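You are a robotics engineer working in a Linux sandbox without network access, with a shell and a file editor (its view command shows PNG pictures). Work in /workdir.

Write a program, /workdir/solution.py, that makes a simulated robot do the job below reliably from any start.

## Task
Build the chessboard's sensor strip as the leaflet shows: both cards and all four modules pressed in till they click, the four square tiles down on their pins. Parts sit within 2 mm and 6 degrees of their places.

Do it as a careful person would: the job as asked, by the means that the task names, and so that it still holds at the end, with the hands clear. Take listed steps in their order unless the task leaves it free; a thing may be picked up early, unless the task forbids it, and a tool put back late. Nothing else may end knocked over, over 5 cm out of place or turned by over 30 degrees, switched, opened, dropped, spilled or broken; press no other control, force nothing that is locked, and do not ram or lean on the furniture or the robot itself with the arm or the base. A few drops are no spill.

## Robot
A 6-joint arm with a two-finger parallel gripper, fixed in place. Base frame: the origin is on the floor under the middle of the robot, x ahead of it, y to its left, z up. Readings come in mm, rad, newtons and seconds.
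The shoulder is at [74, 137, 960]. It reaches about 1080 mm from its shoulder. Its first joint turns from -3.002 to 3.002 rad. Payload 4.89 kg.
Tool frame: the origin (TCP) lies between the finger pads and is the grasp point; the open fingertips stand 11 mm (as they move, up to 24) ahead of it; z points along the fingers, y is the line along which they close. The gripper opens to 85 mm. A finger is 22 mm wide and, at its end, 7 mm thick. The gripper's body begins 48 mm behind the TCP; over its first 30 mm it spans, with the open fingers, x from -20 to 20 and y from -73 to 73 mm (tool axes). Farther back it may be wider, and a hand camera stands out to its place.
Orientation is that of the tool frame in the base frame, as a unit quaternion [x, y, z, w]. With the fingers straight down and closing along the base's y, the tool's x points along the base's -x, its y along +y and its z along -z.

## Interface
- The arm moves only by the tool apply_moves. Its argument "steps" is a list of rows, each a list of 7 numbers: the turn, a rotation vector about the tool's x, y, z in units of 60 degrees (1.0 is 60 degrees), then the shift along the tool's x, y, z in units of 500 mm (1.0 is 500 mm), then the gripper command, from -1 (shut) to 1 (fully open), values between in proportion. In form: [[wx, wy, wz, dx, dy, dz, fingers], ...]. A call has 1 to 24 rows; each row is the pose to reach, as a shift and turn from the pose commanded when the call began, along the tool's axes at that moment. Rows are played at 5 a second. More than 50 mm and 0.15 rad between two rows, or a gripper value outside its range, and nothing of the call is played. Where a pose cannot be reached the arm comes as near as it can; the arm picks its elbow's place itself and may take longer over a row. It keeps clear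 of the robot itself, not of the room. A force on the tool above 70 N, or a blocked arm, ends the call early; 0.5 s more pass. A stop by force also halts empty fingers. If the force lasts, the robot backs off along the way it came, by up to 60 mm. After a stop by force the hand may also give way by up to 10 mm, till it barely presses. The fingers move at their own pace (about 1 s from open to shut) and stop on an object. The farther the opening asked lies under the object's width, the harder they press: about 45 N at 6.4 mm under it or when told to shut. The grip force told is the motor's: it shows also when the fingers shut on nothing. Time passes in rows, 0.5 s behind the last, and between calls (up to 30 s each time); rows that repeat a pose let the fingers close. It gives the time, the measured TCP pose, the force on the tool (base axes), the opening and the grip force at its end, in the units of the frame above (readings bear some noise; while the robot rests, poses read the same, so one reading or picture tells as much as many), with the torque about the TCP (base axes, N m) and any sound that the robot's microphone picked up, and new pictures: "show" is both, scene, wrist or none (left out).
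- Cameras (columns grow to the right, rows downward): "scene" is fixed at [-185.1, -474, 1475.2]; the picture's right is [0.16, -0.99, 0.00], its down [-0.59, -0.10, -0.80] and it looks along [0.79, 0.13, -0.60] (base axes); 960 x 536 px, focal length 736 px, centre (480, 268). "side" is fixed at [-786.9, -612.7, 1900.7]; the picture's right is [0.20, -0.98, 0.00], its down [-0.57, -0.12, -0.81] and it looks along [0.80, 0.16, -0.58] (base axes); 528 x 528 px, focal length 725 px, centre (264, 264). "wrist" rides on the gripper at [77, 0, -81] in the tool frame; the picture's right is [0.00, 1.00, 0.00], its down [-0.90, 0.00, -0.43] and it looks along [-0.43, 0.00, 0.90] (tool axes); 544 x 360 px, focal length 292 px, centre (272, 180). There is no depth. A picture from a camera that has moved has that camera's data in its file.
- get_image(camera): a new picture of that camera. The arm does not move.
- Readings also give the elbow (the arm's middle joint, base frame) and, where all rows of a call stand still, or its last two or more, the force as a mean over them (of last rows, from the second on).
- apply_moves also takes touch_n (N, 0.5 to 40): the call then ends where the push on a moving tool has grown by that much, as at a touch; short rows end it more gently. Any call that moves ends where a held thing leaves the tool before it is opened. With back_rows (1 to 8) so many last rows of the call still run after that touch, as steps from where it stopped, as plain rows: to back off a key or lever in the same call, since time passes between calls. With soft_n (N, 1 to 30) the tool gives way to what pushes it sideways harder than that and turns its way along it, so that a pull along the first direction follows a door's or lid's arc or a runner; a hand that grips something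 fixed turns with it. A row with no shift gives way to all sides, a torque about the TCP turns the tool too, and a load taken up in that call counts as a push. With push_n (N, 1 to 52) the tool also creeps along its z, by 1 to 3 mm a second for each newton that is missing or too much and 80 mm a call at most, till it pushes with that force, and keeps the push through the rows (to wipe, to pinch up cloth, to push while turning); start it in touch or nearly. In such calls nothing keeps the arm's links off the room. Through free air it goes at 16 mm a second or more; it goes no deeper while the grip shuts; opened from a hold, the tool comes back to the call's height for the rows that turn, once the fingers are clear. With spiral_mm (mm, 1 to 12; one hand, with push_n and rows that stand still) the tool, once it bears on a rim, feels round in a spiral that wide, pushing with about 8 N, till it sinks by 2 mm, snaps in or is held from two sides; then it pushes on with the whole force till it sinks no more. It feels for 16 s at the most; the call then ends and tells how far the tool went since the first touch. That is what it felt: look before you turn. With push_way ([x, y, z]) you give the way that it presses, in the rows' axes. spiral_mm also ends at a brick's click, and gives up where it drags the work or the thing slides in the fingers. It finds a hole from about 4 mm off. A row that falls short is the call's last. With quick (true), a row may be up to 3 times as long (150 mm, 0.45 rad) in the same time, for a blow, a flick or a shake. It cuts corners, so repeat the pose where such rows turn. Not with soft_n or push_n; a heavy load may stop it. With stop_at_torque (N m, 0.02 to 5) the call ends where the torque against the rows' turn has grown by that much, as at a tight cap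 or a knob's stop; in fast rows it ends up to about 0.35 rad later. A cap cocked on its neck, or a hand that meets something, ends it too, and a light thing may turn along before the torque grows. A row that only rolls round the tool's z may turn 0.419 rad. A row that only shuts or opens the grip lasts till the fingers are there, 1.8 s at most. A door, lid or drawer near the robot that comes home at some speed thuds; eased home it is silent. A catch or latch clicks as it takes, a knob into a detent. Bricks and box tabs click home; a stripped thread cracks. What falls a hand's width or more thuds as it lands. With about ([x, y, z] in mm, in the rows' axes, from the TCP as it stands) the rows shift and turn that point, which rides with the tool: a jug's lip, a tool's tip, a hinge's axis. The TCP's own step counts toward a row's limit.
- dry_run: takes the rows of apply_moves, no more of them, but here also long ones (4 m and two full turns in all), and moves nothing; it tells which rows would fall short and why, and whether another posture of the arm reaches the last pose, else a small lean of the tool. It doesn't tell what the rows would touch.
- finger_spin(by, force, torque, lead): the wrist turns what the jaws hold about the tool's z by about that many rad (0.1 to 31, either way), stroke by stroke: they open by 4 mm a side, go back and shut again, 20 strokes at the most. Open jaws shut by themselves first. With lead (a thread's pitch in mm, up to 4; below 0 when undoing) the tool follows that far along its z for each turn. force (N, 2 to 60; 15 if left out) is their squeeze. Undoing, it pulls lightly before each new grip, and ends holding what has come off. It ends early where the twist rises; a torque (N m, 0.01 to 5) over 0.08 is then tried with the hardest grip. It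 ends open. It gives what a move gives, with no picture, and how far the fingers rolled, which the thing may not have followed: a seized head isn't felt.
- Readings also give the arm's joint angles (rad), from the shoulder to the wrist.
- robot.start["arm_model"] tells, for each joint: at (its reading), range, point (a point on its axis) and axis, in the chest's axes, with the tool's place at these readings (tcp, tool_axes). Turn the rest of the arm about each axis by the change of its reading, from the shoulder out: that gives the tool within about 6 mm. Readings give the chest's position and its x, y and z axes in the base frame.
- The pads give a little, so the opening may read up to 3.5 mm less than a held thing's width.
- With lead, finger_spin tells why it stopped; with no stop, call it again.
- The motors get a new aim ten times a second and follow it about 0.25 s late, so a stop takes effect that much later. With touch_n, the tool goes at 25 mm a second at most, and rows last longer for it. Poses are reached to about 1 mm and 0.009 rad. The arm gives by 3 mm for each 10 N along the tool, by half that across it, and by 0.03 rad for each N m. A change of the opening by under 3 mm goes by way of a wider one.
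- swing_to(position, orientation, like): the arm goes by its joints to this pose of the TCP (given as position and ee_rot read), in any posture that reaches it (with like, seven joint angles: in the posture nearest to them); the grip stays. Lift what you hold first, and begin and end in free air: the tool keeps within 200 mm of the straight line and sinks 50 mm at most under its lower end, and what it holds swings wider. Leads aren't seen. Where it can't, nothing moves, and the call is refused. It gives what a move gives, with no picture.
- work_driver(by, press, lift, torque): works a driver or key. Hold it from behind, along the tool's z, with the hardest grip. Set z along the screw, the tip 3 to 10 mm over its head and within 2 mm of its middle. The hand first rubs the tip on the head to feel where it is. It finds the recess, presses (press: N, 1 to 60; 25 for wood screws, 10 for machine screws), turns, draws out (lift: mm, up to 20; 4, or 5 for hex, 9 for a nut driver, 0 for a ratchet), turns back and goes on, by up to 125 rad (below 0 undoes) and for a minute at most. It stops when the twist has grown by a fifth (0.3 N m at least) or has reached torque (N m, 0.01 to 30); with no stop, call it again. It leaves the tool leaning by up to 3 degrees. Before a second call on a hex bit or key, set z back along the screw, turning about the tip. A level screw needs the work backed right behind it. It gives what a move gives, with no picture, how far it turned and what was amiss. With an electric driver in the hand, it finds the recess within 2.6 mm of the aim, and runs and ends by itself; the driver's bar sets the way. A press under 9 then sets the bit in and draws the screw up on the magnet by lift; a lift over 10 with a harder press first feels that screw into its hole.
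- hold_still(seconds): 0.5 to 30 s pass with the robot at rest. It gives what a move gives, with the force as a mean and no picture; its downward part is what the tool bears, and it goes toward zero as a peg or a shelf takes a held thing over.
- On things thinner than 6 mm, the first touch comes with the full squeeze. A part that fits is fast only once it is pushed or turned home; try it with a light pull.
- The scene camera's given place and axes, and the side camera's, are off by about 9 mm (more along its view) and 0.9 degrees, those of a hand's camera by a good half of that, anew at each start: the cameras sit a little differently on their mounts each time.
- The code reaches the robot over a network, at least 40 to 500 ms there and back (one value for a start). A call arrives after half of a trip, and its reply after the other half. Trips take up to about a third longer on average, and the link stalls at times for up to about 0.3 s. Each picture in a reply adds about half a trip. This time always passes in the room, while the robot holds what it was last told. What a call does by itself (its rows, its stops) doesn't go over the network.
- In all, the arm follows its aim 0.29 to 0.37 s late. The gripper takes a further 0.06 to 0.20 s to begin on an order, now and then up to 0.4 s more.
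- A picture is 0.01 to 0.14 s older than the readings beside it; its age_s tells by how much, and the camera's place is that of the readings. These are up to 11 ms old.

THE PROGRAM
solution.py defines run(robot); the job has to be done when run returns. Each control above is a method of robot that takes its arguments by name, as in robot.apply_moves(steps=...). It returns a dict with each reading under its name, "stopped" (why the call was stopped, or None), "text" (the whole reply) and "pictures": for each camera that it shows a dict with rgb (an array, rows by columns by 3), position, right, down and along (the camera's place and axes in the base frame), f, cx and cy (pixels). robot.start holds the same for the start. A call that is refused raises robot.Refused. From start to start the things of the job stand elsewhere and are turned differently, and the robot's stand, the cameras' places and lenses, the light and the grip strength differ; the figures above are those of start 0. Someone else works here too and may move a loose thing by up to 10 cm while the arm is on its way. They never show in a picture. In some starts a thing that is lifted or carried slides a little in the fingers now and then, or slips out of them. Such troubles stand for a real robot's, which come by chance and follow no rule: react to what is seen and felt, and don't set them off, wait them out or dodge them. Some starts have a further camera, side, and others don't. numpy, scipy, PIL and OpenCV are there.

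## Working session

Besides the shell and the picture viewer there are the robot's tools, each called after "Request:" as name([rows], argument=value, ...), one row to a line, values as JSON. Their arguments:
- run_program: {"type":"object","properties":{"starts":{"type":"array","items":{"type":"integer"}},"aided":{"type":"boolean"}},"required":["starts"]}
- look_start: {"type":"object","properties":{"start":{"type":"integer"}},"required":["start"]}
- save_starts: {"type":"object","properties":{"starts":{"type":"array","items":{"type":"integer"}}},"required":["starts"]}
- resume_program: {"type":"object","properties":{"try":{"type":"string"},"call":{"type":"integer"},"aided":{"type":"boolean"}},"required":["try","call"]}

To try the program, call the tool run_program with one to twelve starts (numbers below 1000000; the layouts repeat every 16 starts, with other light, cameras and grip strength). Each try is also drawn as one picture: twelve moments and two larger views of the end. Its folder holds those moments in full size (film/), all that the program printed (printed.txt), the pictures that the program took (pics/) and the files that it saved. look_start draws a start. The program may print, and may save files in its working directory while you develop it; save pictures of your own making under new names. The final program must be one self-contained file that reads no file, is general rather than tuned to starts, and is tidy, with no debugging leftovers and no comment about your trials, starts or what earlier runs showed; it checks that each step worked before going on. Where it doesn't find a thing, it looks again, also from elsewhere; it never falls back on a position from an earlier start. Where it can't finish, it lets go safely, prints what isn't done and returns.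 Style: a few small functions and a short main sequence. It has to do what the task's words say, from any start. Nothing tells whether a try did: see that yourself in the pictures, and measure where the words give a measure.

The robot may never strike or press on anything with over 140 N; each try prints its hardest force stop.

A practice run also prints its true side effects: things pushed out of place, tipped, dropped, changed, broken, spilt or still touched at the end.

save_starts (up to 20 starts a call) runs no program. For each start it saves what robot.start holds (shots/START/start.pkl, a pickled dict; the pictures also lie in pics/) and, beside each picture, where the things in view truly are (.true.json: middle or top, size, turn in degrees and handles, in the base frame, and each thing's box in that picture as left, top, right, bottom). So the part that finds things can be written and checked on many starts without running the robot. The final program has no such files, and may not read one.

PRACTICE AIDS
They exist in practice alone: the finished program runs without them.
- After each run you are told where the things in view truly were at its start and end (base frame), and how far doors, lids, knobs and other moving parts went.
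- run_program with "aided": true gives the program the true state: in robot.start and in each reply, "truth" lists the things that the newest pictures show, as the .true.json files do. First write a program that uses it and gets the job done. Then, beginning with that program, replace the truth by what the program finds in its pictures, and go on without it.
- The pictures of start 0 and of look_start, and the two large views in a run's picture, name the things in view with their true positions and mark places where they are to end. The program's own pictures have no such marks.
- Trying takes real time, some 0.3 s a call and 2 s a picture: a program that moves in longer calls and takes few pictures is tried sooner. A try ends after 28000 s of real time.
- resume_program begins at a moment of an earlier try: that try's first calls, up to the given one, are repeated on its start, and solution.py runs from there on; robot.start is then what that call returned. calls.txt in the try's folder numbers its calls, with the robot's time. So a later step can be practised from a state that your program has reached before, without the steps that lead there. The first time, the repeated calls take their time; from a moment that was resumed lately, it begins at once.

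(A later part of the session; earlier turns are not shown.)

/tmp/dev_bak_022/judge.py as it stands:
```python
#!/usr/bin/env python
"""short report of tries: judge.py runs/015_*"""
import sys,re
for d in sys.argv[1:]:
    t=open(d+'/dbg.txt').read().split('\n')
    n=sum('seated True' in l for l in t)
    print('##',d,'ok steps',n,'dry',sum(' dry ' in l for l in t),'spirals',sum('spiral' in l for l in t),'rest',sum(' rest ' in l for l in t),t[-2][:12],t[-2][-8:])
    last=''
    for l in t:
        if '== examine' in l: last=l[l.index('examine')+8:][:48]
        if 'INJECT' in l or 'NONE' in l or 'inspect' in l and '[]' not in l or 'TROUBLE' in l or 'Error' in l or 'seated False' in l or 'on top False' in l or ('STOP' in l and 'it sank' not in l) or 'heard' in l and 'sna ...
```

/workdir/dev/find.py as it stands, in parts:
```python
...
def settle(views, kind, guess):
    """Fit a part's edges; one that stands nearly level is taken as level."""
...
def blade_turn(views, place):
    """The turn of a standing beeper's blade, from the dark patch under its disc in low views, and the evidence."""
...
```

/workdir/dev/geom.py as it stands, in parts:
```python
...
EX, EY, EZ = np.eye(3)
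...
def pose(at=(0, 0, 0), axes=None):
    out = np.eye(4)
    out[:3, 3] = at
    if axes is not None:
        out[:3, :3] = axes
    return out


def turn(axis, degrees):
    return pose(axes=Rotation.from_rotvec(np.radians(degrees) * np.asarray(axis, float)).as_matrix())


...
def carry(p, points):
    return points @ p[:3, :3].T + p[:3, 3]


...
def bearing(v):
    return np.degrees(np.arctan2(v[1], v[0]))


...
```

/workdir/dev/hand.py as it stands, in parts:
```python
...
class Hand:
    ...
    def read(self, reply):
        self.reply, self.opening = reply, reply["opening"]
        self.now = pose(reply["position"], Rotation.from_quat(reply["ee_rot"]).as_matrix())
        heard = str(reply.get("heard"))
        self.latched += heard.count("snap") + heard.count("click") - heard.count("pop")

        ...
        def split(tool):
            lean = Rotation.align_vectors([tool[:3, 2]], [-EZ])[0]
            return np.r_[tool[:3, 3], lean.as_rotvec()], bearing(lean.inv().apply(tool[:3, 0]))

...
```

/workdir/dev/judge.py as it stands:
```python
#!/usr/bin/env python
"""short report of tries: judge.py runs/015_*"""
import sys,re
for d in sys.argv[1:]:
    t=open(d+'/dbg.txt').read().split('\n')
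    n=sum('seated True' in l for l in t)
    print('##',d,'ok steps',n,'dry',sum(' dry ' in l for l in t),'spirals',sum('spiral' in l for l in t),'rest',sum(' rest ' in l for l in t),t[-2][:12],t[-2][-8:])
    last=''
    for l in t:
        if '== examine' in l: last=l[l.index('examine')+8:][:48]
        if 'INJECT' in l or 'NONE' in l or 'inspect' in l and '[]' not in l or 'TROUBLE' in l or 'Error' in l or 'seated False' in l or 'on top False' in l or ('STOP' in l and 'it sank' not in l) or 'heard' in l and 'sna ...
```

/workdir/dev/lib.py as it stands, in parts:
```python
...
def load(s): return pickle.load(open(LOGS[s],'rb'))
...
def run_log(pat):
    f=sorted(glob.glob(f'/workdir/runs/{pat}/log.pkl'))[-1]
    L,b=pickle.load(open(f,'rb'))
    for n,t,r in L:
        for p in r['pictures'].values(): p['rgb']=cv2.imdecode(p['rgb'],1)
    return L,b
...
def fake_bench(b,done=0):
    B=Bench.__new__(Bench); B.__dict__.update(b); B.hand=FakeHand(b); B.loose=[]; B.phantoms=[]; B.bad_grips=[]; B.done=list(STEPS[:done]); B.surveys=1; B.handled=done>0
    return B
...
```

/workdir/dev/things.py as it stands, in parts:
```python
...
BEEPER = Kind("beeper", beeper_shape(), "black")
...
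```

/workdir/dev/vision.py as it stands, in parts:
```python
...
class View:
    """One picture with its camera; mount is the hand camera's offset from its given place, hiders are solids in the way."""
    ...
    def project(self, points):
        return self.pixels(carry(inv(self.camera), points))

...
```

Request:
run_program(starts=[32,33,34,35,36,37,38,39,40,41,42,43], aided=true)

```text
start 32: the program ran to its end; ended at 844 s after 351 calls; force stops 0; side effects: none; picture: runs/023_start32/film.png
truly, at the start (base frame, mm): dark square tile middle [804.0, -411.0, 758.0], turned -49.0 degrees; light square tile middle [858.0, -51.0, 754.0], turned 46.0 degrees; dark square tile middle [613.0, -274.0, 759.0], turned 36.0 degrees; light square tile middle [651.0, -176.0, 759.0], turned -28.0 degrees; sensor card middle [507.0, -732.0, 753.0], turned 91.0 degrees; sensor card middle [473.0, -428.0, 764.0], turned -132.0 degrees; processor module middle [512.0, -265.0, 763.0], turned 15.0 degrees; beeper middle [475.0, -614.0, 763.0], turned -64.0 degrees; orange terminal block middle [484.0, -555.0, 764.0], turned 177.0 degrees; green terminal block middle [512.0, -359.0, 764.0], turned -152.0 degrees; sensor kit board middle [620.0, -371.0, 750.0], turned -135.0 degrees; strip carrier middle [652.0, -403.0, 778.0], turned -135.0 degrees
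truly, at the end (base frame, mm): dark square tile middle [681.0, -373.0, 798.0], turned 46.0 degrees; light square tile middle [644.0, -412.0, 798.0], turned 45.0 degrees; dark square tile middle [758.0, -298.0, 798.0], turned 45.0 degrees; light square tile middle [720.0, -336.0, 798.0], turned 45.0 degrees; sensor card middle [663.0, -393.0, 781.0], turned -135.0 degrees; sensor card middle [739.0, -316.0, 781.0], turned 45.0 degrees; processor module middle [603.0, -484.0, 781.0], turned -135.0 degrees; beeper middle [563.0, -524.0, 781.0], turned -135.0 degrees; orange terminal block middle [569.0, -447.0, 782.0], turned 45.0 degrees; green terminal block middle [529.0, -487.0, 782.0], turned 45.0 degrees; strip carrier middle [652.0, -403.0, 778.0], turned -135.0 degrees; sensor kit board middle [620.0, -371.0, 750.0], turned -135.0 degrees; sensor strip leaflet middle [930.0, -539.0, 873.0], turned -133.0 degrees
dark square tile: it is not where it was seen
light square tile: stopped in row 19: the held thing left the tool
orange terminal block: stopped in row 9: the held thing left the tool
the sensor strip is built

start 33: the program ran to its end; ended at 701 s after 253 calls; force stops 0; side effects: none; picture: runs/023_start33/film.png
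truly, at the start (base frame, mm): dark square tile middle [894.0, -117.0, 759.0], turned 80.0 degrees; light square tile middle [880.0, -238.0, 752.0], turned -74.0 degrees; dark square tile middle [420.0, -259.0, 759.0], turned -89.0 degrees; light square tile middle [595.0, -73.0, 759.0], turned 109.0 degrees; sensor card middle [450.0, -584.0, 764.0], turned -1.0 degrees; sensor card middle [615.0, -465.0, 761.0], turned -57.0 degrees; processor module middle [286.0, -494.0, 763.0], turned -106.0 degrees; beeper middle [645.0, -390.0, 763.0], turned -37.0 degrees; orange terminal block middle [394.0, -378.0, 764.0], turned 86.0 degrees; green terminal block middle [566.0, -172.0, 764.0], turned 63.0 degrees; yellow duster middle [288.0, -784.0, 756.0]; wash dish middle [291.0, -785.0, 753.0], turned -135.0 degrees
truly, at the end (base frame, mm): dark square tile middle [687.0, -227.0, 798.0], turned 45.0 degrees; light square tile middle [572.0, -341.0, 798.0], turned -135.0 degrees; dark square tile middle [610.0, -303.0, 798.0], turned 45.0 degrees; light square tile middle [648.0, -265.0, 798.0], turned -135.0 degrees; sensor card middle [668.0, -246.0, 781.0], turned 45.0 degrees; sensor card middle [591.0, -322.0, 781.0], turned -135.0 degrees; processor module middle [531.0, -413.0, 781.0], turned -135.0 degrees; beeper middle [492.0, -453.0, 781.0], turned -135.0 degrees; orange terminal block middle [497.0, -376.0, 782.0], turned 45.0 degrees; green terminal block middle [458.0, -416.0, 782.0], turned 45.0 degrees; strip carrier middle [581.0, -332.0, 778.0], turned -135.0 degrees; sensor kit board middle [549.0, -301.0, 750.0], turned -135.0 degrees; sensor strip leaflet middle [771.0, -567.0, 873.0], turned -139.0 degrees
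light square tile: stopped in row 18: the held thing left the tool
the sensor strip is built

start 34: the program ran to its end; ended at 715 s after 302 calls; force stops 0; side effects: none; picture: runs/023_start34/film.png
truly, at the start (base frame, mm): dark square tile middle [520.0, -189.0, 759.0], turned -46.0 degrees; light square tile middle [546.0, -37.0, 759.0], turned -16.0 degrees; dark square tile middle [728.0, -146.0, 759.0], turned -154.0 degrees; light square tile middle [793.0, -32.0, 759.0], turned -153.0 degrees; sensor card middle [156.0, -372.0, 751.0], turned -159.0 degrees; sensor card middle [216.0, -317.0, 749.0], turned 42.0 degrees; processor module middle [313.0, -378.0, 763.0], turned -54.0 degrees; beeper middle [393.0, -255.0, 763.0], turned -89.0 degrees; orange terminal block middle [212.0, -458.0, 764.0], turned -66.0 degrees; green terminal block middle [345.0, -161.0, 748.0], turned 158.0 degrees; yellow duster middle [252.0, -748.0, 756.0]; strip carrier middle [546.0, -297.0, 778.0], turned -135.0 degrees; wash dish middle [256.0, -750.0, 753.0], turned -135.0 degrees; sensor kit board middle [514.0, -265.0, 750.0], turned -135.0 degrees
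truly, at the end (base frame, mm): dark square tile middle [576.0, -268.0, 798.0], turned 45.0 degrees; light square tile middle [614.0, -229.0, 798.0], turned 45.0 degrees; dark square tile middle [652.0, -191.0, 798.0], turned -135.0 degrees; light square tile middle [538.0, -306.0, 798.0], turned 45.0 degrees; sensor card middle [556.0, -287.0, 781.0], turned -135.0 degrees; sensor card middle [633.0, -211.0, 781.0], turned 45.0 degrees; processor module middle [496.0, -377.0, 781.0], turned -135.0 degrees; beeper middle [456.0, -417.0, 781.0], turned -136.0 degrees; orange terminal block middle [462.0, -340.0, 782.0], turned -135.0 degrees; green terminal block middle [423.0, -380.0, 782.0], turned -135.0 degrees; strip carrier middle [546.0, -297.0, 778.0], turned -135.0 degrees; sensor kit board middle [514.0, -265.0, 750.0], turned -135.0 degrees; sensor strip leaflet middle [689.0, -554.0, 873.0], turned -136.0 degrees
light square tile: it has been moved
the sensor strip is built

start 35: the program ran to its end; ended at 604 s after 251 calls; force stops 0; side effects: none; picture: runs/023_start35/film.png
truly, at the start (base frame, mm): dark square tile middle [673.0, -192.0, 759.0], turned -56.0 degrees; light square tile middle [751.0, -554.0, 753.0], turned -44.0 degrees; dark square tile middle [815.0, -236.0, 759.0], turned -170.0 degrees; light square tile middle [622.0, -293.0, 759.0], turned -83.0 degrees; sensor card middle [575.0, -743.0, 750.0], turned 37.0 degrees; sensor card middle [319.0, -552.0, 764.0], turned -29.0 degrees; processor module middle [429.0, -397.0, 758.0], turned -44.0 degrees; beeper middle [391.0, -589.0, 763.0], turned -98.0 degrees; orange terminal block middle [370.0, -692.0, 748.0], turned -8.0 degrees; green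 terminal block middle [463.0, -330.0, 750.0], turned -119.0 degrees; sensor kit board middle [655.0, -407.0, 750.0], turned -135.0 degrees; strip carrier middle [687.0, -439.0, 778.0], turned -135.0 degrees
truly, at the end (base frame, mm): dark square tile middle [793.0, -334.0, 798.0], turned 45.0 degrees; light square tile middle [679.0, -448.0, 798.0], turned -135.0 degrees; dark square tile middle [717.0, -410.0, 798.0], turned -135.0 degrees; light square tile middle [755.0, -372.0, 798.0], turned 45.0 degrees; sensor card middle [774.0, -352.0, 781.0], turned 45.0 degrees; sensor card middle [698.0, -429.0, 781.0], turned 45.0 degrees; processor module middle [638.0, -520.0, 781.0], turned -135.0 degrees; beeper middle [599.0, -559.0, 781.0], turned -135.0 degrees; orange terminal block middle [604.0, -483.0, 782.0], turned -135.0 degrees; green terminal block middle [565.0, -523.0, 782.0], turned -135.0 degrees; strip carrier middle [688.0, -439.0, 778.0], turned -135.0 degrees; sensor kit board middle [655.0, -407.0, 750.0], turned -135.0 degrees; sensor strip leaflet middle [909.0, -638.0, 873.0], turned -135.0 degrees
the sensor strip is built

start 36: the program ran to its end; ended at 582 s after 259 calls; force stops 0; side effects: none; picture: runs/023_start36/film.png
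truly, at the start (base frame, mm): dark square tile middle [1006.0, -141.0, 757.0], turned 163.0 degrees; light square tile middle [818.0, -94.0, 759.0], turned -26.0 degrees; dark square tile middle [608.0, -145.0, 755.0], turned -60.0 degrees; light square tile middle [702.0, -63.0, 757.0], turned 160.0 degrees; sensor card middle [557.0, -289.0, 764.0], turned -170.0 degrees; sensor card middle [329.0, -507.0, 764.0], turned -17.0 degrees; processor module middle [467.0, -674.0, 763.0], turned -175.0 degrees; beeper middle [637.0, -247.0, 763.0], turned -69.0 degrees; orange terminal block middle [450.0, -288.0, 748.0], turned 11.0 degrees; green terminal block middle [525.0, -405.0, 764.0], turned 96.0 degrees
truly, at the end (base frame, mm): dark square tile middle [717.0, -339.0, 798.0], turned -135.0 degrees; light square tile middle [679.0, -377.0, 798.0], turned 45.0 degrees; dark square tile middle [794.0, -262.0, 798.0], turned 45.0 degrees; light square tile middle [756.0, -301.0, 798.0], turned -135.0 degrees; sensor card middle [698.0, -358.0, 781.0], turned -135.0 degrees; sensor card middle [774.0, -282.0, 781.0], turned 45.0 degrees; processor module middle [638.0, -448.0, 781.0], turned 45.0 degrees; beeper middle [598.0, -488.0, 781.0], turned -135.0 degrees; orange terminal block middle [604.0, -412.0, 782.0], turned 45.0 degrees; green terminal block middle [564.0, -451.0, 782.0], turned 45.0 degrees; strip carrier middle [687.0, -368.0, 778.0], turned -135.0 degrees; sensor kit board middle [655.0, -336.0, 750.0], turned -135.0 degrees; sensor strip leaflet middle [980.0, -482.0, 873.0], turned -142.0 degrees
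light square tile: it has been moved
the sensor strip is built

start 37: the program ran to its end; ended at 677 s after 252 calls; force stops 0; side effects: none; picture: runs/023_start37/film.png
truly, at the start (base frame, mm): dark square tile middle [762.0, -110.0, 759.0], turned -143.0 degrees; light square tile middle [608.0, -191.0, 759.0], turned 105.0 degrees; dark square tile middle [910.0, -238.0, 756.0], turned -134.0 degrees; light square tile middle [935.0, -43.0, 753.0], turned 110.0 degrees; sensor card middle [472.0, -383.0, 764.0], turned 38.0 degrees; sensor card middle [547.0, -621.0, 750.0], turned 45.0 degrees; processor module middle [565.0, -532.0, 763.0], turned 134.0 degrees; beeper middle [377.0, -276.0, 749.0], turned 57.0 degrees; orange terminal block middle [260.0, -503.0, 750.0], turned 112.0 degrees; green terminal block middle [802.0, -390.0, 750.0], turned 52.0 degrees; sensor kit board middle [620.0, -301.0, 750.0], turned -135.0 degrees; strip carrier middle [652.0, -332.0, 778.0], turned -135.0 degrees
truly, at the end (base frame, mm): dark square tile middle [758.0, -227.0, 798.0], turned -135.0 degrees; light square tile middle [720.0, -265.0, 798.0], turned -135.0 degrees; dark square tile middle [682.0, -303.0, 798.0], turned -135.0 degrees; light square tile middle [643.0, -342.0, 798.0], turned -135.0 degrees; sensor card middle [739.0, -246.0, 781.0], turned -135.0 degrees; sensor card middle [662.0, -322.0, 781.0], turned 45.0 degrees; processor module middle [603.0, -413.0, 781.0], turned 46.0 degrees; beeper middle [563.0, -453.0, 781.0], turned 43.0 degrees; orange terminal block middle [569.0, -376.0, 782.0], turned -135.0 degrees; green terminal block middle [529.0, -416.0, 782.0], turned -135.0 degrees; strip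 carrier middle [652.0, -333.0, 778.0], turned -135.0 degrees; sensor kit board middle [620.0, -301.0, 750.0], turned -135.0 degrees; sensor strip leaflet middle [925.0, -472.0, 873.0], turned -130.0 degrees
the sensor strip is built

start 38: the program ran to its end; ended at 753 s after 287 calls; force stops 0; side effects: none; picture: runs/023_start38/film.png
truly, at the start (base frame, mm): dark square tile middle [672.0, -238.0, 759.0], turned -137.0 degrees; light square tile middle [759.0, -128.0, 759.0], turned 30.0 degrees; dark square tile middle [1026.0, -265.0, 756.0], turned 153.0 degrees; light square tile middle [919.0, -95.0, 759.0], turned 53.0 degrees; sensor card middle [557.0, -356.0, 764.0], turned 6.0 degrees; sensor card middle [740.0, -521.0, 764.0], turned -104.0 degrees; processor module middle [347.0, -586.0, 757.0], turned -135.0 degrees; beeper middle [606.0, -726.0, 749.0], turned 168.0 degrees; orange terminal block middle [383.0, -537.0, 764.0], turned -31.0 degrees; green terminal block middle [462.0, -341.0, 750.0], turned -22.0 degrees; sensor kit board middle [691.0, -371.0, 750.0], turned -135.0 degrees; strip carrier middle [723.0, -403.0, 778.0], turned -135.0 degrees
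truly, at the end (base frame, mm): dark square tile middle [829.0, -297.0, 798.0], turned -135.0 degrees; light square tile middle [713.0, -412.0, 798.0], turned 45.0 degrees; dark square tile middle [752.0, -375.0, 798.0], turned -135.0 degrees; light square tile middle [791.0, -336.0, 798.0], turned 45.0 degrees; sensor card middle [733.0, -393.0, 781.0], turned 45.0 degrees; sensor card middle [809.0, -317.0, 781.0], turned 45.0 degrees; processor module middle [674.0, -484.0, 781.0], turned -135.0 degrees; beeper middle [634.0, -523.0, 781.0], turned 45.0 degrees; orange terminal block middle [639.0, -447.0, 782.0], turned -135.0 degrees; green terminal block middle [600.0, -487.0, 782.0], turned -135.0 degrees; strip carrier middle [723.0, -403.0, 778.0], turned -135.0 degrees; sensor kit board middle [691.0, -371.0, 750.0], turned -135.0 degrees; sensor strip leaflet middle [1004.0, -545.0, 873.0], turned -132.0 degrees
dark square tile: stopped in row 8: the held thing left the tool
the sensor strip is built

start 39: the program ran to its end; ended at 614 s after 251 calls; force stops 0; side effects: none; picture: runs/023_start39/film.png
truly, at the start (base frame, mm): dark square tile middle [685.0, -74.0, 759.0], turned 86.0 degrees; light square tile middle [883.0, -42.0, 745.0], turned 125.0 degrees; dark square tile middle [407.0, -227.0, 759.0], turned 123.0 degrees; light square tile middle [775.0, 54.0, 752.0], turned 78.0 degrees; sensor card middle [210.0, -560.0, 750.0], turned 141.0 degrees; sensor card middle [366.0, -611.0, 764.0], turned -37.0 degrees; processor module middle [421.0, -540.0, 763.0], turned 18.0 degrees; beeper middle [409.0, -470.0, 763.0], turned 56.0 degrees; orange terminal block middle [307.0, -407.0, 764.0], turned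 90.0 degrees; green terminal block middle [303.0, -222.0, 750.0], turned 112.0 degrees; sensor kit board middle [514.0, -265.0, 750.0], turned -135.0 degrees; strip carrier middle [546.0, -297.0, 778.0], turned -135.0 degrees
truly, at the end (base frame, mm): dark square tile middle [652.0, -192.0, 798.0], turned 45.0 degrees; light square tile middle [537.0, -306.0, 798.0], turned 45.0 degrees; dark square tile middle [575.0, -267.0, 798.0], turned -135.0 degrees; light square tile middle [613.0, -230.0, 798.0], turned 45.0 degrees; sensor card middle [556.0, -287.0, 781.0], turned 45.0 degrees; sensor card middle [632.0, -211.0, 781.0], turned 45.0 degrees; processor module middle [496.0, -378.0, 781.0], turned -136.0 degrees; beeper middle [456.0, -417.0, 781.0], turned 44.0 degrees; orange terminal block middle [462.0, -341.0, 782.0], turned 45.0 degrees; green terminal block middle [422.0, -380.0, 782.0], turned 45.0 degrees; strip carrier middle [546.0, -297.0, 778.0], turned -135.0 degrees; sensor kit board middle [514.0, -265.0, 750.0], turned -135.0 degrees; sensor strip leaflet middle [660.0, -575.0, 873.0], turned -133.0 degrees
the sensor strip is built

start 40: the program ran to its end; ended at 682 s after 259 calls; force stops 0; side effects: none; picture: runs/023_start40/film.png
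truly, at the start (base frame, mm): dark square tile middle [793.0, -228.0, 759.0], turned 160.0 degrees; light square tile middle [898.0, -136.0, 745.0], turned -31.0 degrees; dark square tile middle [789.0, -52.0, 754.0], turned 151.0 degrees; light square tile middle [749.0, -402.0, 756.0], turned -45.0 degrees; sensor card middle [403.0, -594.0, 764.0], turned 101.0 degrees; sensor card middle [227.0, -582.0, 764.0], turned -107.0 degrees; processor module middle [466.0, -701.0, 749.0], turned 23.0 degrees; beeper middle [517.0, -347.0, 763.0], turned 31.0 degrees; orange terminal block middle [240.0, -486.0, 764.0], turned -27.0 degrees; green terminal block middle [380.0, -340.0, 764.0], turned -145.0 degrees
truly, at the end (base frame, mm): dark square tile middle [687.0, -298.0, 798.0], turned -135.0 degrees; light square tile middle [573.0, -412.0, 798.0], turned -135.0 degrees; dark square tile middle [611.0, -374.0, 798.0], turned 45.0 degrees; light square tile middle [649.0, -336.0, 798.0], turned 45.0 degrees; sensor card middle [668.0, -317.0, 781.0], turned -135.0 degrees; sensor card middle [591.0, -393.0, 781.0], turned -135.0 degrees; processor module middle [532.0, -484.0, 781.0], turned 45.0 degrees; beeper middle [492.0, -523.0, 781.0], turned 45.0 degrees; orange terminal block middle [498.0, -447.0, 782.0], turned -135.0 degrees; green terminal block middle [458.0, -486.0, 782.0], turned -135.0 degrees; strip carrier middle [581.0, -403.0, 778.0], turned -135.0 degrees; sensor kit board middle [549.0, -371.0, 750.0], turned -135.0 degrees; sensor strip leaflet middle [833.0, -553.0, 873.0], turned -137.0 degrees
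sensor card: it has been moved
the sensor strip is built

start 41: the program ran to its end; ended at 656 s after 254 calls; force stops 0; side effects: none; picture: runs/023_start41/film.png
truly, at the start (base frame, mm): dark square tile middle [639.0, -440.0, 756.0], turned 162.0 degrees; light square tile middle [696.0, -228.0, 759.0], turned 54.0 degrees; dark square tile middle [523.0, -180.0, 759.0], turned 81.0 degrees; light square tile middle [634.0, -92.0, 759.0], turned 139.0 degrees; sensor card middle [377.0, -332.0, 764.0], turned 98.0 degrees; sensor card middle [235.0, -409.0, 764.0], turned -72.0 degrees; processor module middle [250.0, -525.0, 763.0], turned 26.0 degrees; beeper middle [163.0, -447.0, 749.0], turned 167.0 degrees; orange terminal block middle [133.0, -584.0, 750.0], turned -159.0 degrees; green terminal block middle [494.0, -306.0, 764.0], turned -125.0 degrees
truly, at the end (base frame, mm): dark square tile middle [539.0, -374.0, 798.0], turned 45.0 degrees; light square tile middle [578.0, -335.0, 798.0], turned -135.0 degrees; dark square tile middle [616.0, -297.0, 798.0], turned -135.0 degrees; light square tile middle [501.0, -411.0, 798.0], turned 45.0 degrees; sensor card middle [520.0, -393.0, 781.0], turned 45.0 degrees; sensor card middle [597.0, -317.0, 781.0], turned 45.0 degrees; processor module middle [460.0, -483.0, 781.0], turned 45.0 degrees; beeper middle [420.0, -523.0, 781.0], turned 45.0 degrees; orange terminal block middle [426.0, -446.0, 782.0], turned -135.0 degrees; green terminal block middle [387.0, -486.0, 782.0], turned -135.0 degrees; strip carrier middle [510.0, -403.0, 778.0], turned -135.0 degrees; sensor kit board middle [479.0, -371.0, 750.0], turned -135.0 degrees; sensor strip leaflet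 middle [730.0, -571.0, 873.0], turned -136.0 degrees
the sensor strip is built

start 42: the program ran to its end; ended at 541 s after 222 calls; force stops 0; side effects: none; picture: runs/023_start42/film.png
truly, at the start (base frame, mm): dark square tile middle [980.0, -248.0, 755.0], turned -54.0 degrees; light square tile middle [808.0, -483.0, 756.0], turned 135.0 degrees; dark square tile middle [879.0, -412.0, 757.0], turned -158.0 degrees; light square tile middle [715.0, -183.0, 759.0], turned -35.0 degrees; sensor card middle [519.0, -771.0, 761.0], turned -68.0 degrees; sensor card middle [309.0, -694.0, 753.0], turned -92.0 degrees; processor module middle [543.0, -431.0, 763.0], turned -169.0 degrees; beeper middle [470.0, -348.0, 749.0], turned -41.0 degrees; orange terminal block middle [622.0, -655.0, 764.0], turned -28.0 degrees; green terminal block middle [589.0, -264.0, 764.0], turned 48.0 degrees; sensor kit board middle [620.0, -442.0, 750.0], turned -135.0 degrees; strip carrier middle [652.0, -474.0, 778.0], turned -135.0 degrees
truly, at the end (base frame, mm): dark square tile middle [682.0, -445.0, 798.0], turned -135.0 degrees; light square tile middle [644.0, -483.0, 798.0], turned 45.0 degrees; dark square tile middle [758.0, -368.0, 798.0], turned -135.0 degrees; light square tile middle [720.0, -406.0, 798.0], turned 45.0 degrees; sensor card middle [662.0, -464.0, 781.0], turned -135.0 degrees; sensor card middle [739.0, -387.0, 781.0], turned 45.0 degrees; processor module middle [603.0, -554.0, 781.0], turned 45.0 degrees; beeper middle [563.0, -594.0, 781.0], turned -135.0 degrees; orange terminal block middle [569.0, -518.0, 782.0], turned -135.0 degrees; green terminal block middle [529.0, -557.0, 782.0], turned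 -135.0 degrees; strip carrier middle [652.0, -474.0, 778.0], turned -135.0 degrees; sensor kit board middle [620.0, -442.0, 750.0], turned -135.0 degrees; sensor strip leaflet middle [933.0, -610.0, 873.0], turned -140.0 degrees
the sensor strip is built

start 43: the program ran to its end; ended at 533 s after 225 calls; force stops 0; side effects: none; picture: runs/023_start43/film.png
truly, at the start (base frame, mm): dark square tile middle [726.0, -362.0, 755.0], turned -101.0 degrees; light square tile middle [528.0, -233.0, 759.0], turned -107.0 degrees; dark square tile middle [462.0, -308.0, 759.0], turned -155.0 degrees; light square tile middle [677.0, -23.0, 757.0], turned -180.0 degrees; sensor card middle [427.0, -615.0, 764.0], turned -48.0 degrees; sensor card middle [347.0, -441.0, 764.0], turned -157.0 degrees; processor module middle [192.0, -414.0, 749.0], turned 38.0 degrees; beeper middle [417.0, -260.0, 763.0], turned -139.0 degrees; orange terminal block middle [276.0, -360.0, 764.0], turned -168.0 degrees; green terminal block middle [163.0, -634.0, 750.0], turned 48.0 degrees; sensor kit board middle [479.0, -371.0, 750.0], turned -135.0 degrees; strip carrier middle [511.0, -403.0, 778.0], turned -135.0 degrees
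truly, at the end (base frame, mm): dark square tile middle [539.0, -374.0, 798.0], turned -135.0 degrees; light square tile middle [578.0, -335.0, 798.0], turned -135.0 degrees; dark square tile middle [617.0, -297.0, 798.0], turned -135.0 degrees; light square tile middle [501.0, -412.0, 798.0], turned 45.0 degrees; sensor card middle [597.0, -316.0, 781.0], turned 45.0 degrees; sensor card middle [521.0, -393.0, 781.0], turned -135.0 degrees; processor module middle [461.0, -483.0, 781.0], turned 45.0 degrees; beeper middle [421.0, -523.0, 781.0], turned -135.0 degrees; orange terminal block middle [427.0, -446.0, 782.0], turned 45.0 degrees; green terminal block middle [387.0, -486.0, 782.0], turned 45.0 degrees; strip carrier middle [510.0, -403.0, 778.0], turned -135.0 degrees; sensor kit board middle [479.0, -371.0, 750.0], turned -135.0 degrees; sensor strip leaflet middle [703.0, -639.0, 873.0], turned -139.0 degrees
the sensor strip is built
```

```bash
cd /workdir && python dev/judge.py runs/023_* | cut -c1-170
```

```text
## runs/023_start32 ok steps 10 dry 0 spirals 0 rest 2 [351 844] sa  cpu 211
   [73 166] TROUBLE it is not where it was seen | sensor card 2.05 [334. 175.   1.] 
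   [146 326]   STOP stopped in row 19: the held thing left the tool; the commanded pose is now the measured on | light square tile 2.41 [-395.  -58
   [146 330] TROUBLE stopped in row 19: the held thing left the tool | light square tile 2.41 [-395.  -58
   [212 478]   blade 56 1.2 [19, 20, 24] | 
   [221 507]   seated False [-50. -49. -53. -54.] ERR [ -10.5  -14.    -2.6    2.  -103. ] 103 | beeper 2.05 [274.  69.  12.] tilt 
   [258 618]   blade 108 1.47 [19, 20, 19] | 
   [282 691]   STOP stopped in row 9: the held thing left the tool; the commanded pose is now the measured one | orange terminal block 1.7 [226.  3
   [282 693] TROUBLE stopped in row 9: the held thing left the tool | orange terminal block 1.7 [226.  3
## runs/023_start33 ok steps 10 dry 0 spirals 0 rest 0 [253 701] sa  cpu 153
   [107 288]   STOP stopped in row 18: the held thing left the tool; the commanded pose is now the measured on | light square tile 2.03 [-278.  191
   [107 293] TROUBLE stopped in row 18: the held thing left the tool | light square tile 2.03 [-278.  191
   [190 526]   blade 68 1.68 [17, 17, 25] | 
## runs/023_start34 ok steps 10 dry 12 spirals 4 rest 2 [302 715] sa  cpu 164
   [32 74]   plan NONE 2.4 | sensor card 1.66 [ 248. -175.   -4
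   [158 373] TROUBLE it has been moved | light square tile 2.22 [-362.   31
   [226 529]   blade 94 1.35 [16, 21, 30] | 
## runs/023_start35 ok steps 10 dry 0 spirals 1 rest 2 [251 604] sa  cpu 136
   [161 385]   blade 18 1.85 [19, 19, 19] | 
## runs/023_start36 ok steps 10 dry 0 spirals 1 rest 1 [259 582] sa  cpu 141
   [105 238] TROUBLE it has been moved | light square tile 2.27 [-285.  -56
   [185 404]   blade 152 1.69 [18, 18, 18] | 
## runs/023_start37 ok steps 10 dry 0 spirals 0 rest 2 [252 676] sa  cpu 158
   [188 512]   blade 28 1.21 [19, 31, 31] | 
## runs/023_start38 ok steps 10 dry 0 spirals 2 rest 2 [287 753] sa  cpu 165
   [79 198]   STOP stopped in row 8: the held thing left the tool; the commanded pose is now the measured one | dark square tile 2.41 [ -81. -108.
   [79 200] TROUBLE stopped in row 8: the held thing left the tool | dark square tile 2.41 [ -81. -108.
   [206 519]   blade 64 0.24 [25, 36, 37] | 
   [225 584]   blade 148 1.92 [21, 22, 21] | 
## runs/023_start39 ok steps 10 dry 0 spirals 2 rest 2 [251 614] sa  cpu 140
   [188 464]   blade 112 1.61 [19, 18, 31] | 
## runs/023_start40 ok steps 10 dry 0 spirals 0 rest 1 [259 682] sa  cpu 166
   [32 90] TROUBLE it has been moved | sensor card 2.09 [262.  53.  11.] 
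   [198 521]   blade 124 1.62 [18, 19, 18] | 
## runs/023_start41 ok steps 10 dry 12 spirals 0 rest 1 [254 656] sa  cpu 158
   [175 439]   blade 32 0.27 [30, 31, 31] | 
   [194 502]   blade 18 2.38 [18, 19, 18] | 
## runs/023_start42 ok steps 10 dry 0 spirals 1 rest 0 [222 541] sa  cpu 122
   [160 390]   blade 164 1.71 [18, 19, 28] | 
## runs/023_start43 ok steps 10 dry 0 spirals 0 rest 0 [225 533] sa  cpu 125
   [160 380]   blade 84 1.89 [18, 18, 18] | 
```

View /workdir/runs/023_start32/film.png

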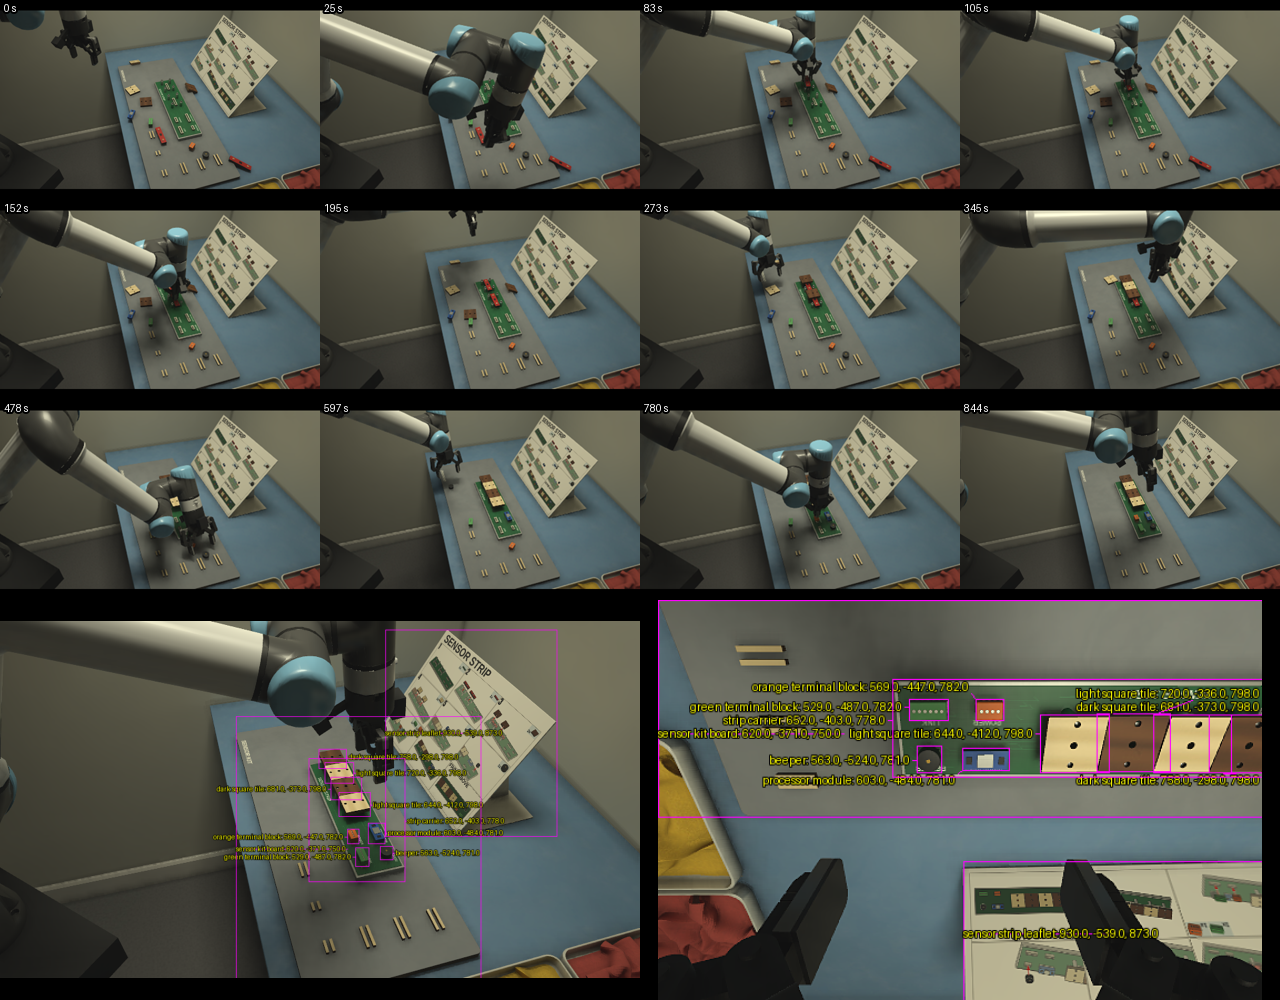

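```bash
cd /workdir && grep -n "left the tool;" -B5 -A9 runs/023_start32/dbg.txt runs/023_start33/dbg.txt | grep -v "carrier True\|refound\|TROUBLE" | cut -d/ -f3- | cut -c9-200; grep -n "seated False" -B12 -A16 runs/023_start32/dbg.txt | cut -c1-170
```

```text
64-[137 303]   seated True [103. 108.  68.  58.] ERR [ 0.1  0.7  0.3 -0.   0. ] 0
65-[141 313] == examine light square tile 2.41 [-395.  -58.    0.] tilt 20 ERR [ 0.6  0.  -0.  -0.3  0.3] 20
66-[142 313]   plan 1.8 final w 53 68 lean 12 8 tip [-0.3 -0.   2.8]
67-[144 324]     feel False  [-0.6, 0.4, -0.4]
68-[145 326]   took 52.5 [-0.4  0.  -0.7  0.  -0.2 -0. ]
69:[146 326]   STOP stopped in row 19: the held thing left the tool; the commanded pose is now the measured on
73-[165 354] survey 2.7 2 pro:1.7(0,-151,11) gre:1.6(67,-85,13) ora:1.7(225,33,14) bee:1.7(273,68,13) lig:2.4(-214,-13,5)
74-[169 364] == examine light square tile 2.26 [-215.  -14.    5.] tilt 0 ERR [ 0.9  0.1 -0.  -0.2  0. ] 0
75-[170 364]   plan 5.6 final w 53 68 lean 0 0 tip [16.  -0.   1.5]
76-[172 380]     feel False  [-0.1, 0.5, 0.4]
77-[173 382]   took 52.6 [ 0.7  0.   0.8 -0.  -0.1 -0. ]
78-[174 386]   in hand [0. 0. 0.] 0.0 ERR [-0.4  0.1 -0.3 -0.2  0.2] 0

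133-[273 663]   on top True beeper 4
134-[277 675] == examine orange terminal block 1.7 [226.  34.  14.] tilt 0 ERR [ 0.7  0.2  1.  -0.1  0. ] 0
135-[278 675]   plan 4.3 final w 16 31 lean 0 0 tip [0.  0.  6.4]
136-[280 689]     feel False  [-0.1, 0.4, -0.8]
137-[281 691]   took 16.1 [ 0.4  0.   0.4  0.   0.1 -0. ]
138:[282 691]   STOP stopped in row 9: the held thing left the tool; the commanded pose is now the measured one
142-[301 719] survey 5.5 2 gre:1.6(67,-85,13) ora:1.7(221,33,13)
143-[305 732] == examine orange terminal block 1.79 [221.  34.  14.] tilt 0 ERR [1.  0.6 0.7 0.2 0. ] 0
144-[306 732]   plan 4.1 final w 16 31 lean 0 0 tip [0.  0.  6.4]
145-[308 747]     feel False  [0.0, 1.1, 0.3]
146-[309 748]   took 16.1 [ 1.   0.   0.4 -0.   0.2  0. ]
147-[310 753]   in hand [0. 0. 0.] 0.0 ERR [-0.8 -0.2  0.   0.2 -1. ] 1

50-[98 267]   seated True [122.  91.  42.  39.] ERR [-0.5 -0.4  0.8  0.1  0. ] 0
51-[102 277] == examine light square tile 2.03 [-278.  191.   -2.] tilt 15 ERR [-0.8  0.3  0.1  0.1 -0.8] 16
52-[103 277]   plan 1.9 final w 53 68 lean 7 8 tip [-0.3 -0.   2.8]
53-[105 286]     feel False  [-0.7, -0.6, -0.6]
54-[106 288]   took 52.6 [-0.7  0.  -0.3 -0.  -0.   0. ]
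55:[107 288]   STOP stopped in row 18: the held thing left the tool; the commanded pose is now the measured on
59-[126 324] survey 3.3 2 lig:2.2(-193,-128,5) pro:1.8(323,-50,11) gre:1.4(-102,-79,13) ora:1.6(164,-55,13) bee:2.0(-3,130,12) lig:2.0(-189,94,15)
60-[130 336] == examine light square tile 2.33 [-192. -129.    5.] tilt 0 ERR [-0.9  0.1  0.5  0.1  0. ] 0
61-[131 336]   plan 2.5 final w 53 68 lean 0 0 tip [0.  0.  1.5]
62-[133 349]     feel False  [-0.5, -0.4, 1.1]
63-[134 351]   took 52.6 [ 0.5  0.   0.8  0.   0.3 -0. ]
64-[135 356]   in hand [0. 0. 0.] 0.0 ERR [0.3 0.2 0.3 0.  0.2] 0
95-[199 447]     feel True [  -0.6    1.     0.2    0.3   -0.1 -179.9] [0.0, 0.0, 0.6]
96-[201 450]     press 20 [  -0.6    1.1    0.1    0.4    0.  -179.9] [-0.2, -0.7, 5.1]
97-[202 451]   on top True processor module 3
98-[212 478]   blade 56 1.2 [19, 20, 24]
99-[212 478] == examine beeper 2.05 [274.  69.  12.] tilt 0 ERR [ 0.6  0.4 -0.1 13.6  0. ] 0
100-[213 478]   plan 7.9 final w 24 39 lean 0 0 tip [ 0.  -0.   4.9]
101-[215 494]     feel False  [0.3, 0.7, 0.8]
102-[216 495]   took 23.9 [-0.   0.  -0.7  0.   0.  -0. ]
103-[217 499]   in hand [0. 0. 0.] 0.0 ERR [-0.1  0.1 -0.4 13.   0.1] 0
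104-[217 499]   carrier True [0.04, 0.24, -0.04]
105-[219 503]     feel True [ 0.1 -0.5  6.  -0.1  0.  -0.2] [0.0, -0.3, 0.5]
106-[221 507]   carrier True [-0.05, -0.42, 0.07]
107:[221 507]   seated False [-50. -49. -53. -54.] ERR [ -10.5  -14.    -2.6    2.  -103. ] 103
108-[225 518] == examine beeper 1.43 [127.  63.  28.] tilt 102 ERR [ 0.2  0.6 -0.5 -4.  -1.1] 103
109-[226 518]   plan 6.3 rest w 24 31 lean 26 26 tip [ 0.8 -0.4 12.6]
110-[228 538]     feel False  [0.2, 0.0, 0.6]
111-[229 539]   took 23.6 [-0.6  0.   0.1  0.  -0.  -0. ]
112-[230 542]   in hand [0. 0. 0.] 0.0 ERR [-0.2  0.5 -0.1  1.2 -0.9] 103
113-[232 547]     feel True  [-0.3, -0.8, -0.2]
114-[238 560] == examine beeper 2.24 [-183. -116.   12.] tilt 93 ERR [0.  0.1 0.2 2.6 0.6] 92
115-[239 560]   plan 3.2 rest w 24 39 lean 46 48 tip [ 1.  -0.6 13.1]
116-[241 573]     feel False  [0.0, 0.7, -0.6]
117-[242 574]   took 23.3 [-0.5  0.  -1.   0.   0.2  0. ]
118-[243 578]   in hand [0. 0. 0.] 0.0 ERR [ 0.5 -0.2  0.5 -3.2 -0.8] 1
119-[245 583]     feel True  [0.5, 0.6, 0.9]
120-[258 618]   blade 108 1.47 [19, 20, 19]
121-[258 618] == examine beeper 2.27 [-179. -120.   12.] tilt 0 ERR [ 0.6  0.1 -0.3  3.6  0. ] 0
122-[259 618]   plan 11.1 final w 24 39 lean 0 0 tip [ 0.  -0.   4.9]
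123-[261 637]     feel False  [0.8, -0.5, -0.7]
```

```bash
cd /workdir && for d in runs/02[1-3]_*; do grep -A1 "  blade" $d/dbg.txt | paste - - - 2>/dev/null | sed -E "s/.*blade ([0-9]+) ([0-9.]+) (\[[^]]*\]).*beeper [0-9.]+ (\[[^]]*\]).*ERR \[ *[-0-9.]+ +[-0-9.]+ +[-0-9.]+ +([-0-9.]+).*/${d#runs/} \2 \3 \4 err \5/"; done
```

```text
021_start0 1.59 [16, 17, 19] [274.  69.  12.] err 5.
021_start2 1.65 [20, 29, 20] [ 78. -93.  12.] err 16.
021_start3 1.73 [16, 16, 16] [316. -58.  12.] err -0.4
021_start4 1.72 [19, 19, 19] [-50. -76.  12.] err 1.5
021_start7 1.8 [18, 18, 19] [219.  71.  12.] err 2.4
022_start1 1.56 [19, 20, 27] [ -4. 131.  11.] err 7.6
022_start10 1.34 [20, 20, 32] [  40. -173.   -2.] err 1.7
022_start9 0.44 [34, 33, 32] [ 276. -170.   -2.] err 79.3
022_start9 1.96 [21, 21, 22] [-240.  -20.   12.] err 0.1
023_start32 1.2 [19, 20, 24] [274.  69.  12.] err 13.6
023_start32 1.47 [19, 20, 19] [-179. -120.   12.] err 3.6
023_start33 1.68 [17, 17, 25] [ -4. 131.  12.] err 1.8
023_start34 1.35 [16, 21, 30] [ 78. -94.  11.] err 3.3
023_start35 1.85 [19, 19, 19] [316. -58.  12.] err -0.1
023_start36 1.69 [18, 18, 18] [-49. -76.  12.] err 1.1
023_start37 1.21 [19, 31, 31] [ 154. -189.   -3.] err 12.2
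023_start38 0.24 [25, 36, 37] [311. 191.  -3.] err -26.2
023_start38 1.92 [21, 22, 21] [-120.  -79.   11.] err 3.3
023_start39 1.61 [19, 18, 31] [219.  71.  12.] err 0.4
023_start40 1.62 [18, 19, 18] [  7. -41.  12.] err 5.5
023_start41 0.27 [30, 31, 31] [ 277. -170.   -2.] err -68.1
023_start41 2.38 [18, 19, 18] [-221. -100.   11.] err 4.5
023_start42 1.71 [18, 19, 28] [  40. -173.   -2.] err -2.
023_start43 1.89 [18, 18, 18] [ -35. -122.   12.] err -0.8
```

```bash
cd /workdir/dev && cat > t_blade.py <<'E'
from lib import *
import re
def cases():
    if os.path.exists('/tmp/blade.pkl'): return pickle.load(open('/tmp/blade.pkl','rb'))
    out=[]
    for d in sorted(glob.glob('/workdir/runs/0[12][1-9]_*')):
        if d.split('/')[-1][:3] not in ('017','021','022','023'): continue
        T=open(d+'/dbg.txt').read().split('\n'); ns=[int(l[1:].split()[0]) for l in T if '  blade' in l]
        if not ns: continue
        L,b=run_log(d.split('/')[-1]); B=fake_bench(b)
        for n in ns:
            R=[r for k,t,r in L if k<=n][-5:]
            q=[q for r in R for q in r['truth'] if q['name']=='beeper'][-1]
            views=[View(r,mount=b['mount']) for r in R]
            P=pose(np.array(q['centre'])-9.1*EZ); P=settle(views[:2],BEEPER,P)[0]
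            out.append((d.split('/')[-1],R[2:],b['mount'],P,q['yaw']))
    pickle.dump(out,open('/tmp/blade.pkl','wb')); return out
if __name__=='__main__':
    ims=[]
    for name,R,m,P,yaw in cases():
        V=[View(r,mount=m) for r in R]; t,e=blade_turn(V,P); err=(bearing(P[:3,0])+t-yaw+90)%180-90
        print(name,round(e,2),round(err,1),end=' | ')
        if abs(err)>7 and e>0.6 or name in('023_start35',):
            row=[]
            for v in V:
                c=v.project(carry(P,np.array([0,0,5.]))); k=6
                im=cv2.resize(cv2.getRectSubPix(v.rgb,(70,50),(float(c[0]),float(c[1]))),None,fx=k,fy=k,interpolation=cv2.INTER_CUBIC).clip(0,255)
                im=(255*(im/max(np.percentile(im,90),1)).clip(0,1)**0.8).astype(np.uint8)
                Q=pose(P[:3,3])@turn(EZ,yaw)
                for p in v.project(carry(Q,np.array([(7,2,0),(7,-2,0),(-7,2,0),(-7,-2,0.)]))): cv2.circle(im,tuple(int(x) for x in (p-c+(35,25))*k),2,(255,0,255),-1)
                row.append(im[::-1,::-1])
            ims.append(np.hstack(row))
    cv2.imwrite('/tmp/a.png',np.vstack(ims)[...,::-1])
E
python t_blade.py
```

```text
017_start11 1.38 5.0 | 017_start12 0.23 1.0 | 017_start12 2.21 -3.0 | 017_start14 2.08 2.0 | 017_start15 1.66 1.0 | 017_start5 1.31 1.0 | 017_start6 0.7 -6.0 | 021_start0 1.59 4.0 | 021_start2 1.63 18.0 | 021_start3 1.73 -0.0 | 021_start4 1.73 1.0 | 021_start7 1.78 4.0 | 022_start1 1.52 7.0 | 022_start10 1.28 -1.0 | 022_start9 0.45 77.0 | 022_start9 1.96 0.0 | 023_start32 1.22 8.0 | 023_start32 1.51 -3.0 | 023_start33 1.67 1.0 | 023_start34 1.35 3.0 | 023_start35 1.86 0.0 | 023_start36 1.72 1.0 | 023_start37 1.21 11.0 | 023_start38 0.22 -26.0 | 023_start38 1.92 4.0 | 023_start39 1.6 -2.0 | 023_start40 1.64 7.0 | 023_start41 0.25 -67.0 | 023_start41 2.38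 4.0 | 023_start42 1.67 -1.0 | 023_start43 1.89 -1.0 | 
```

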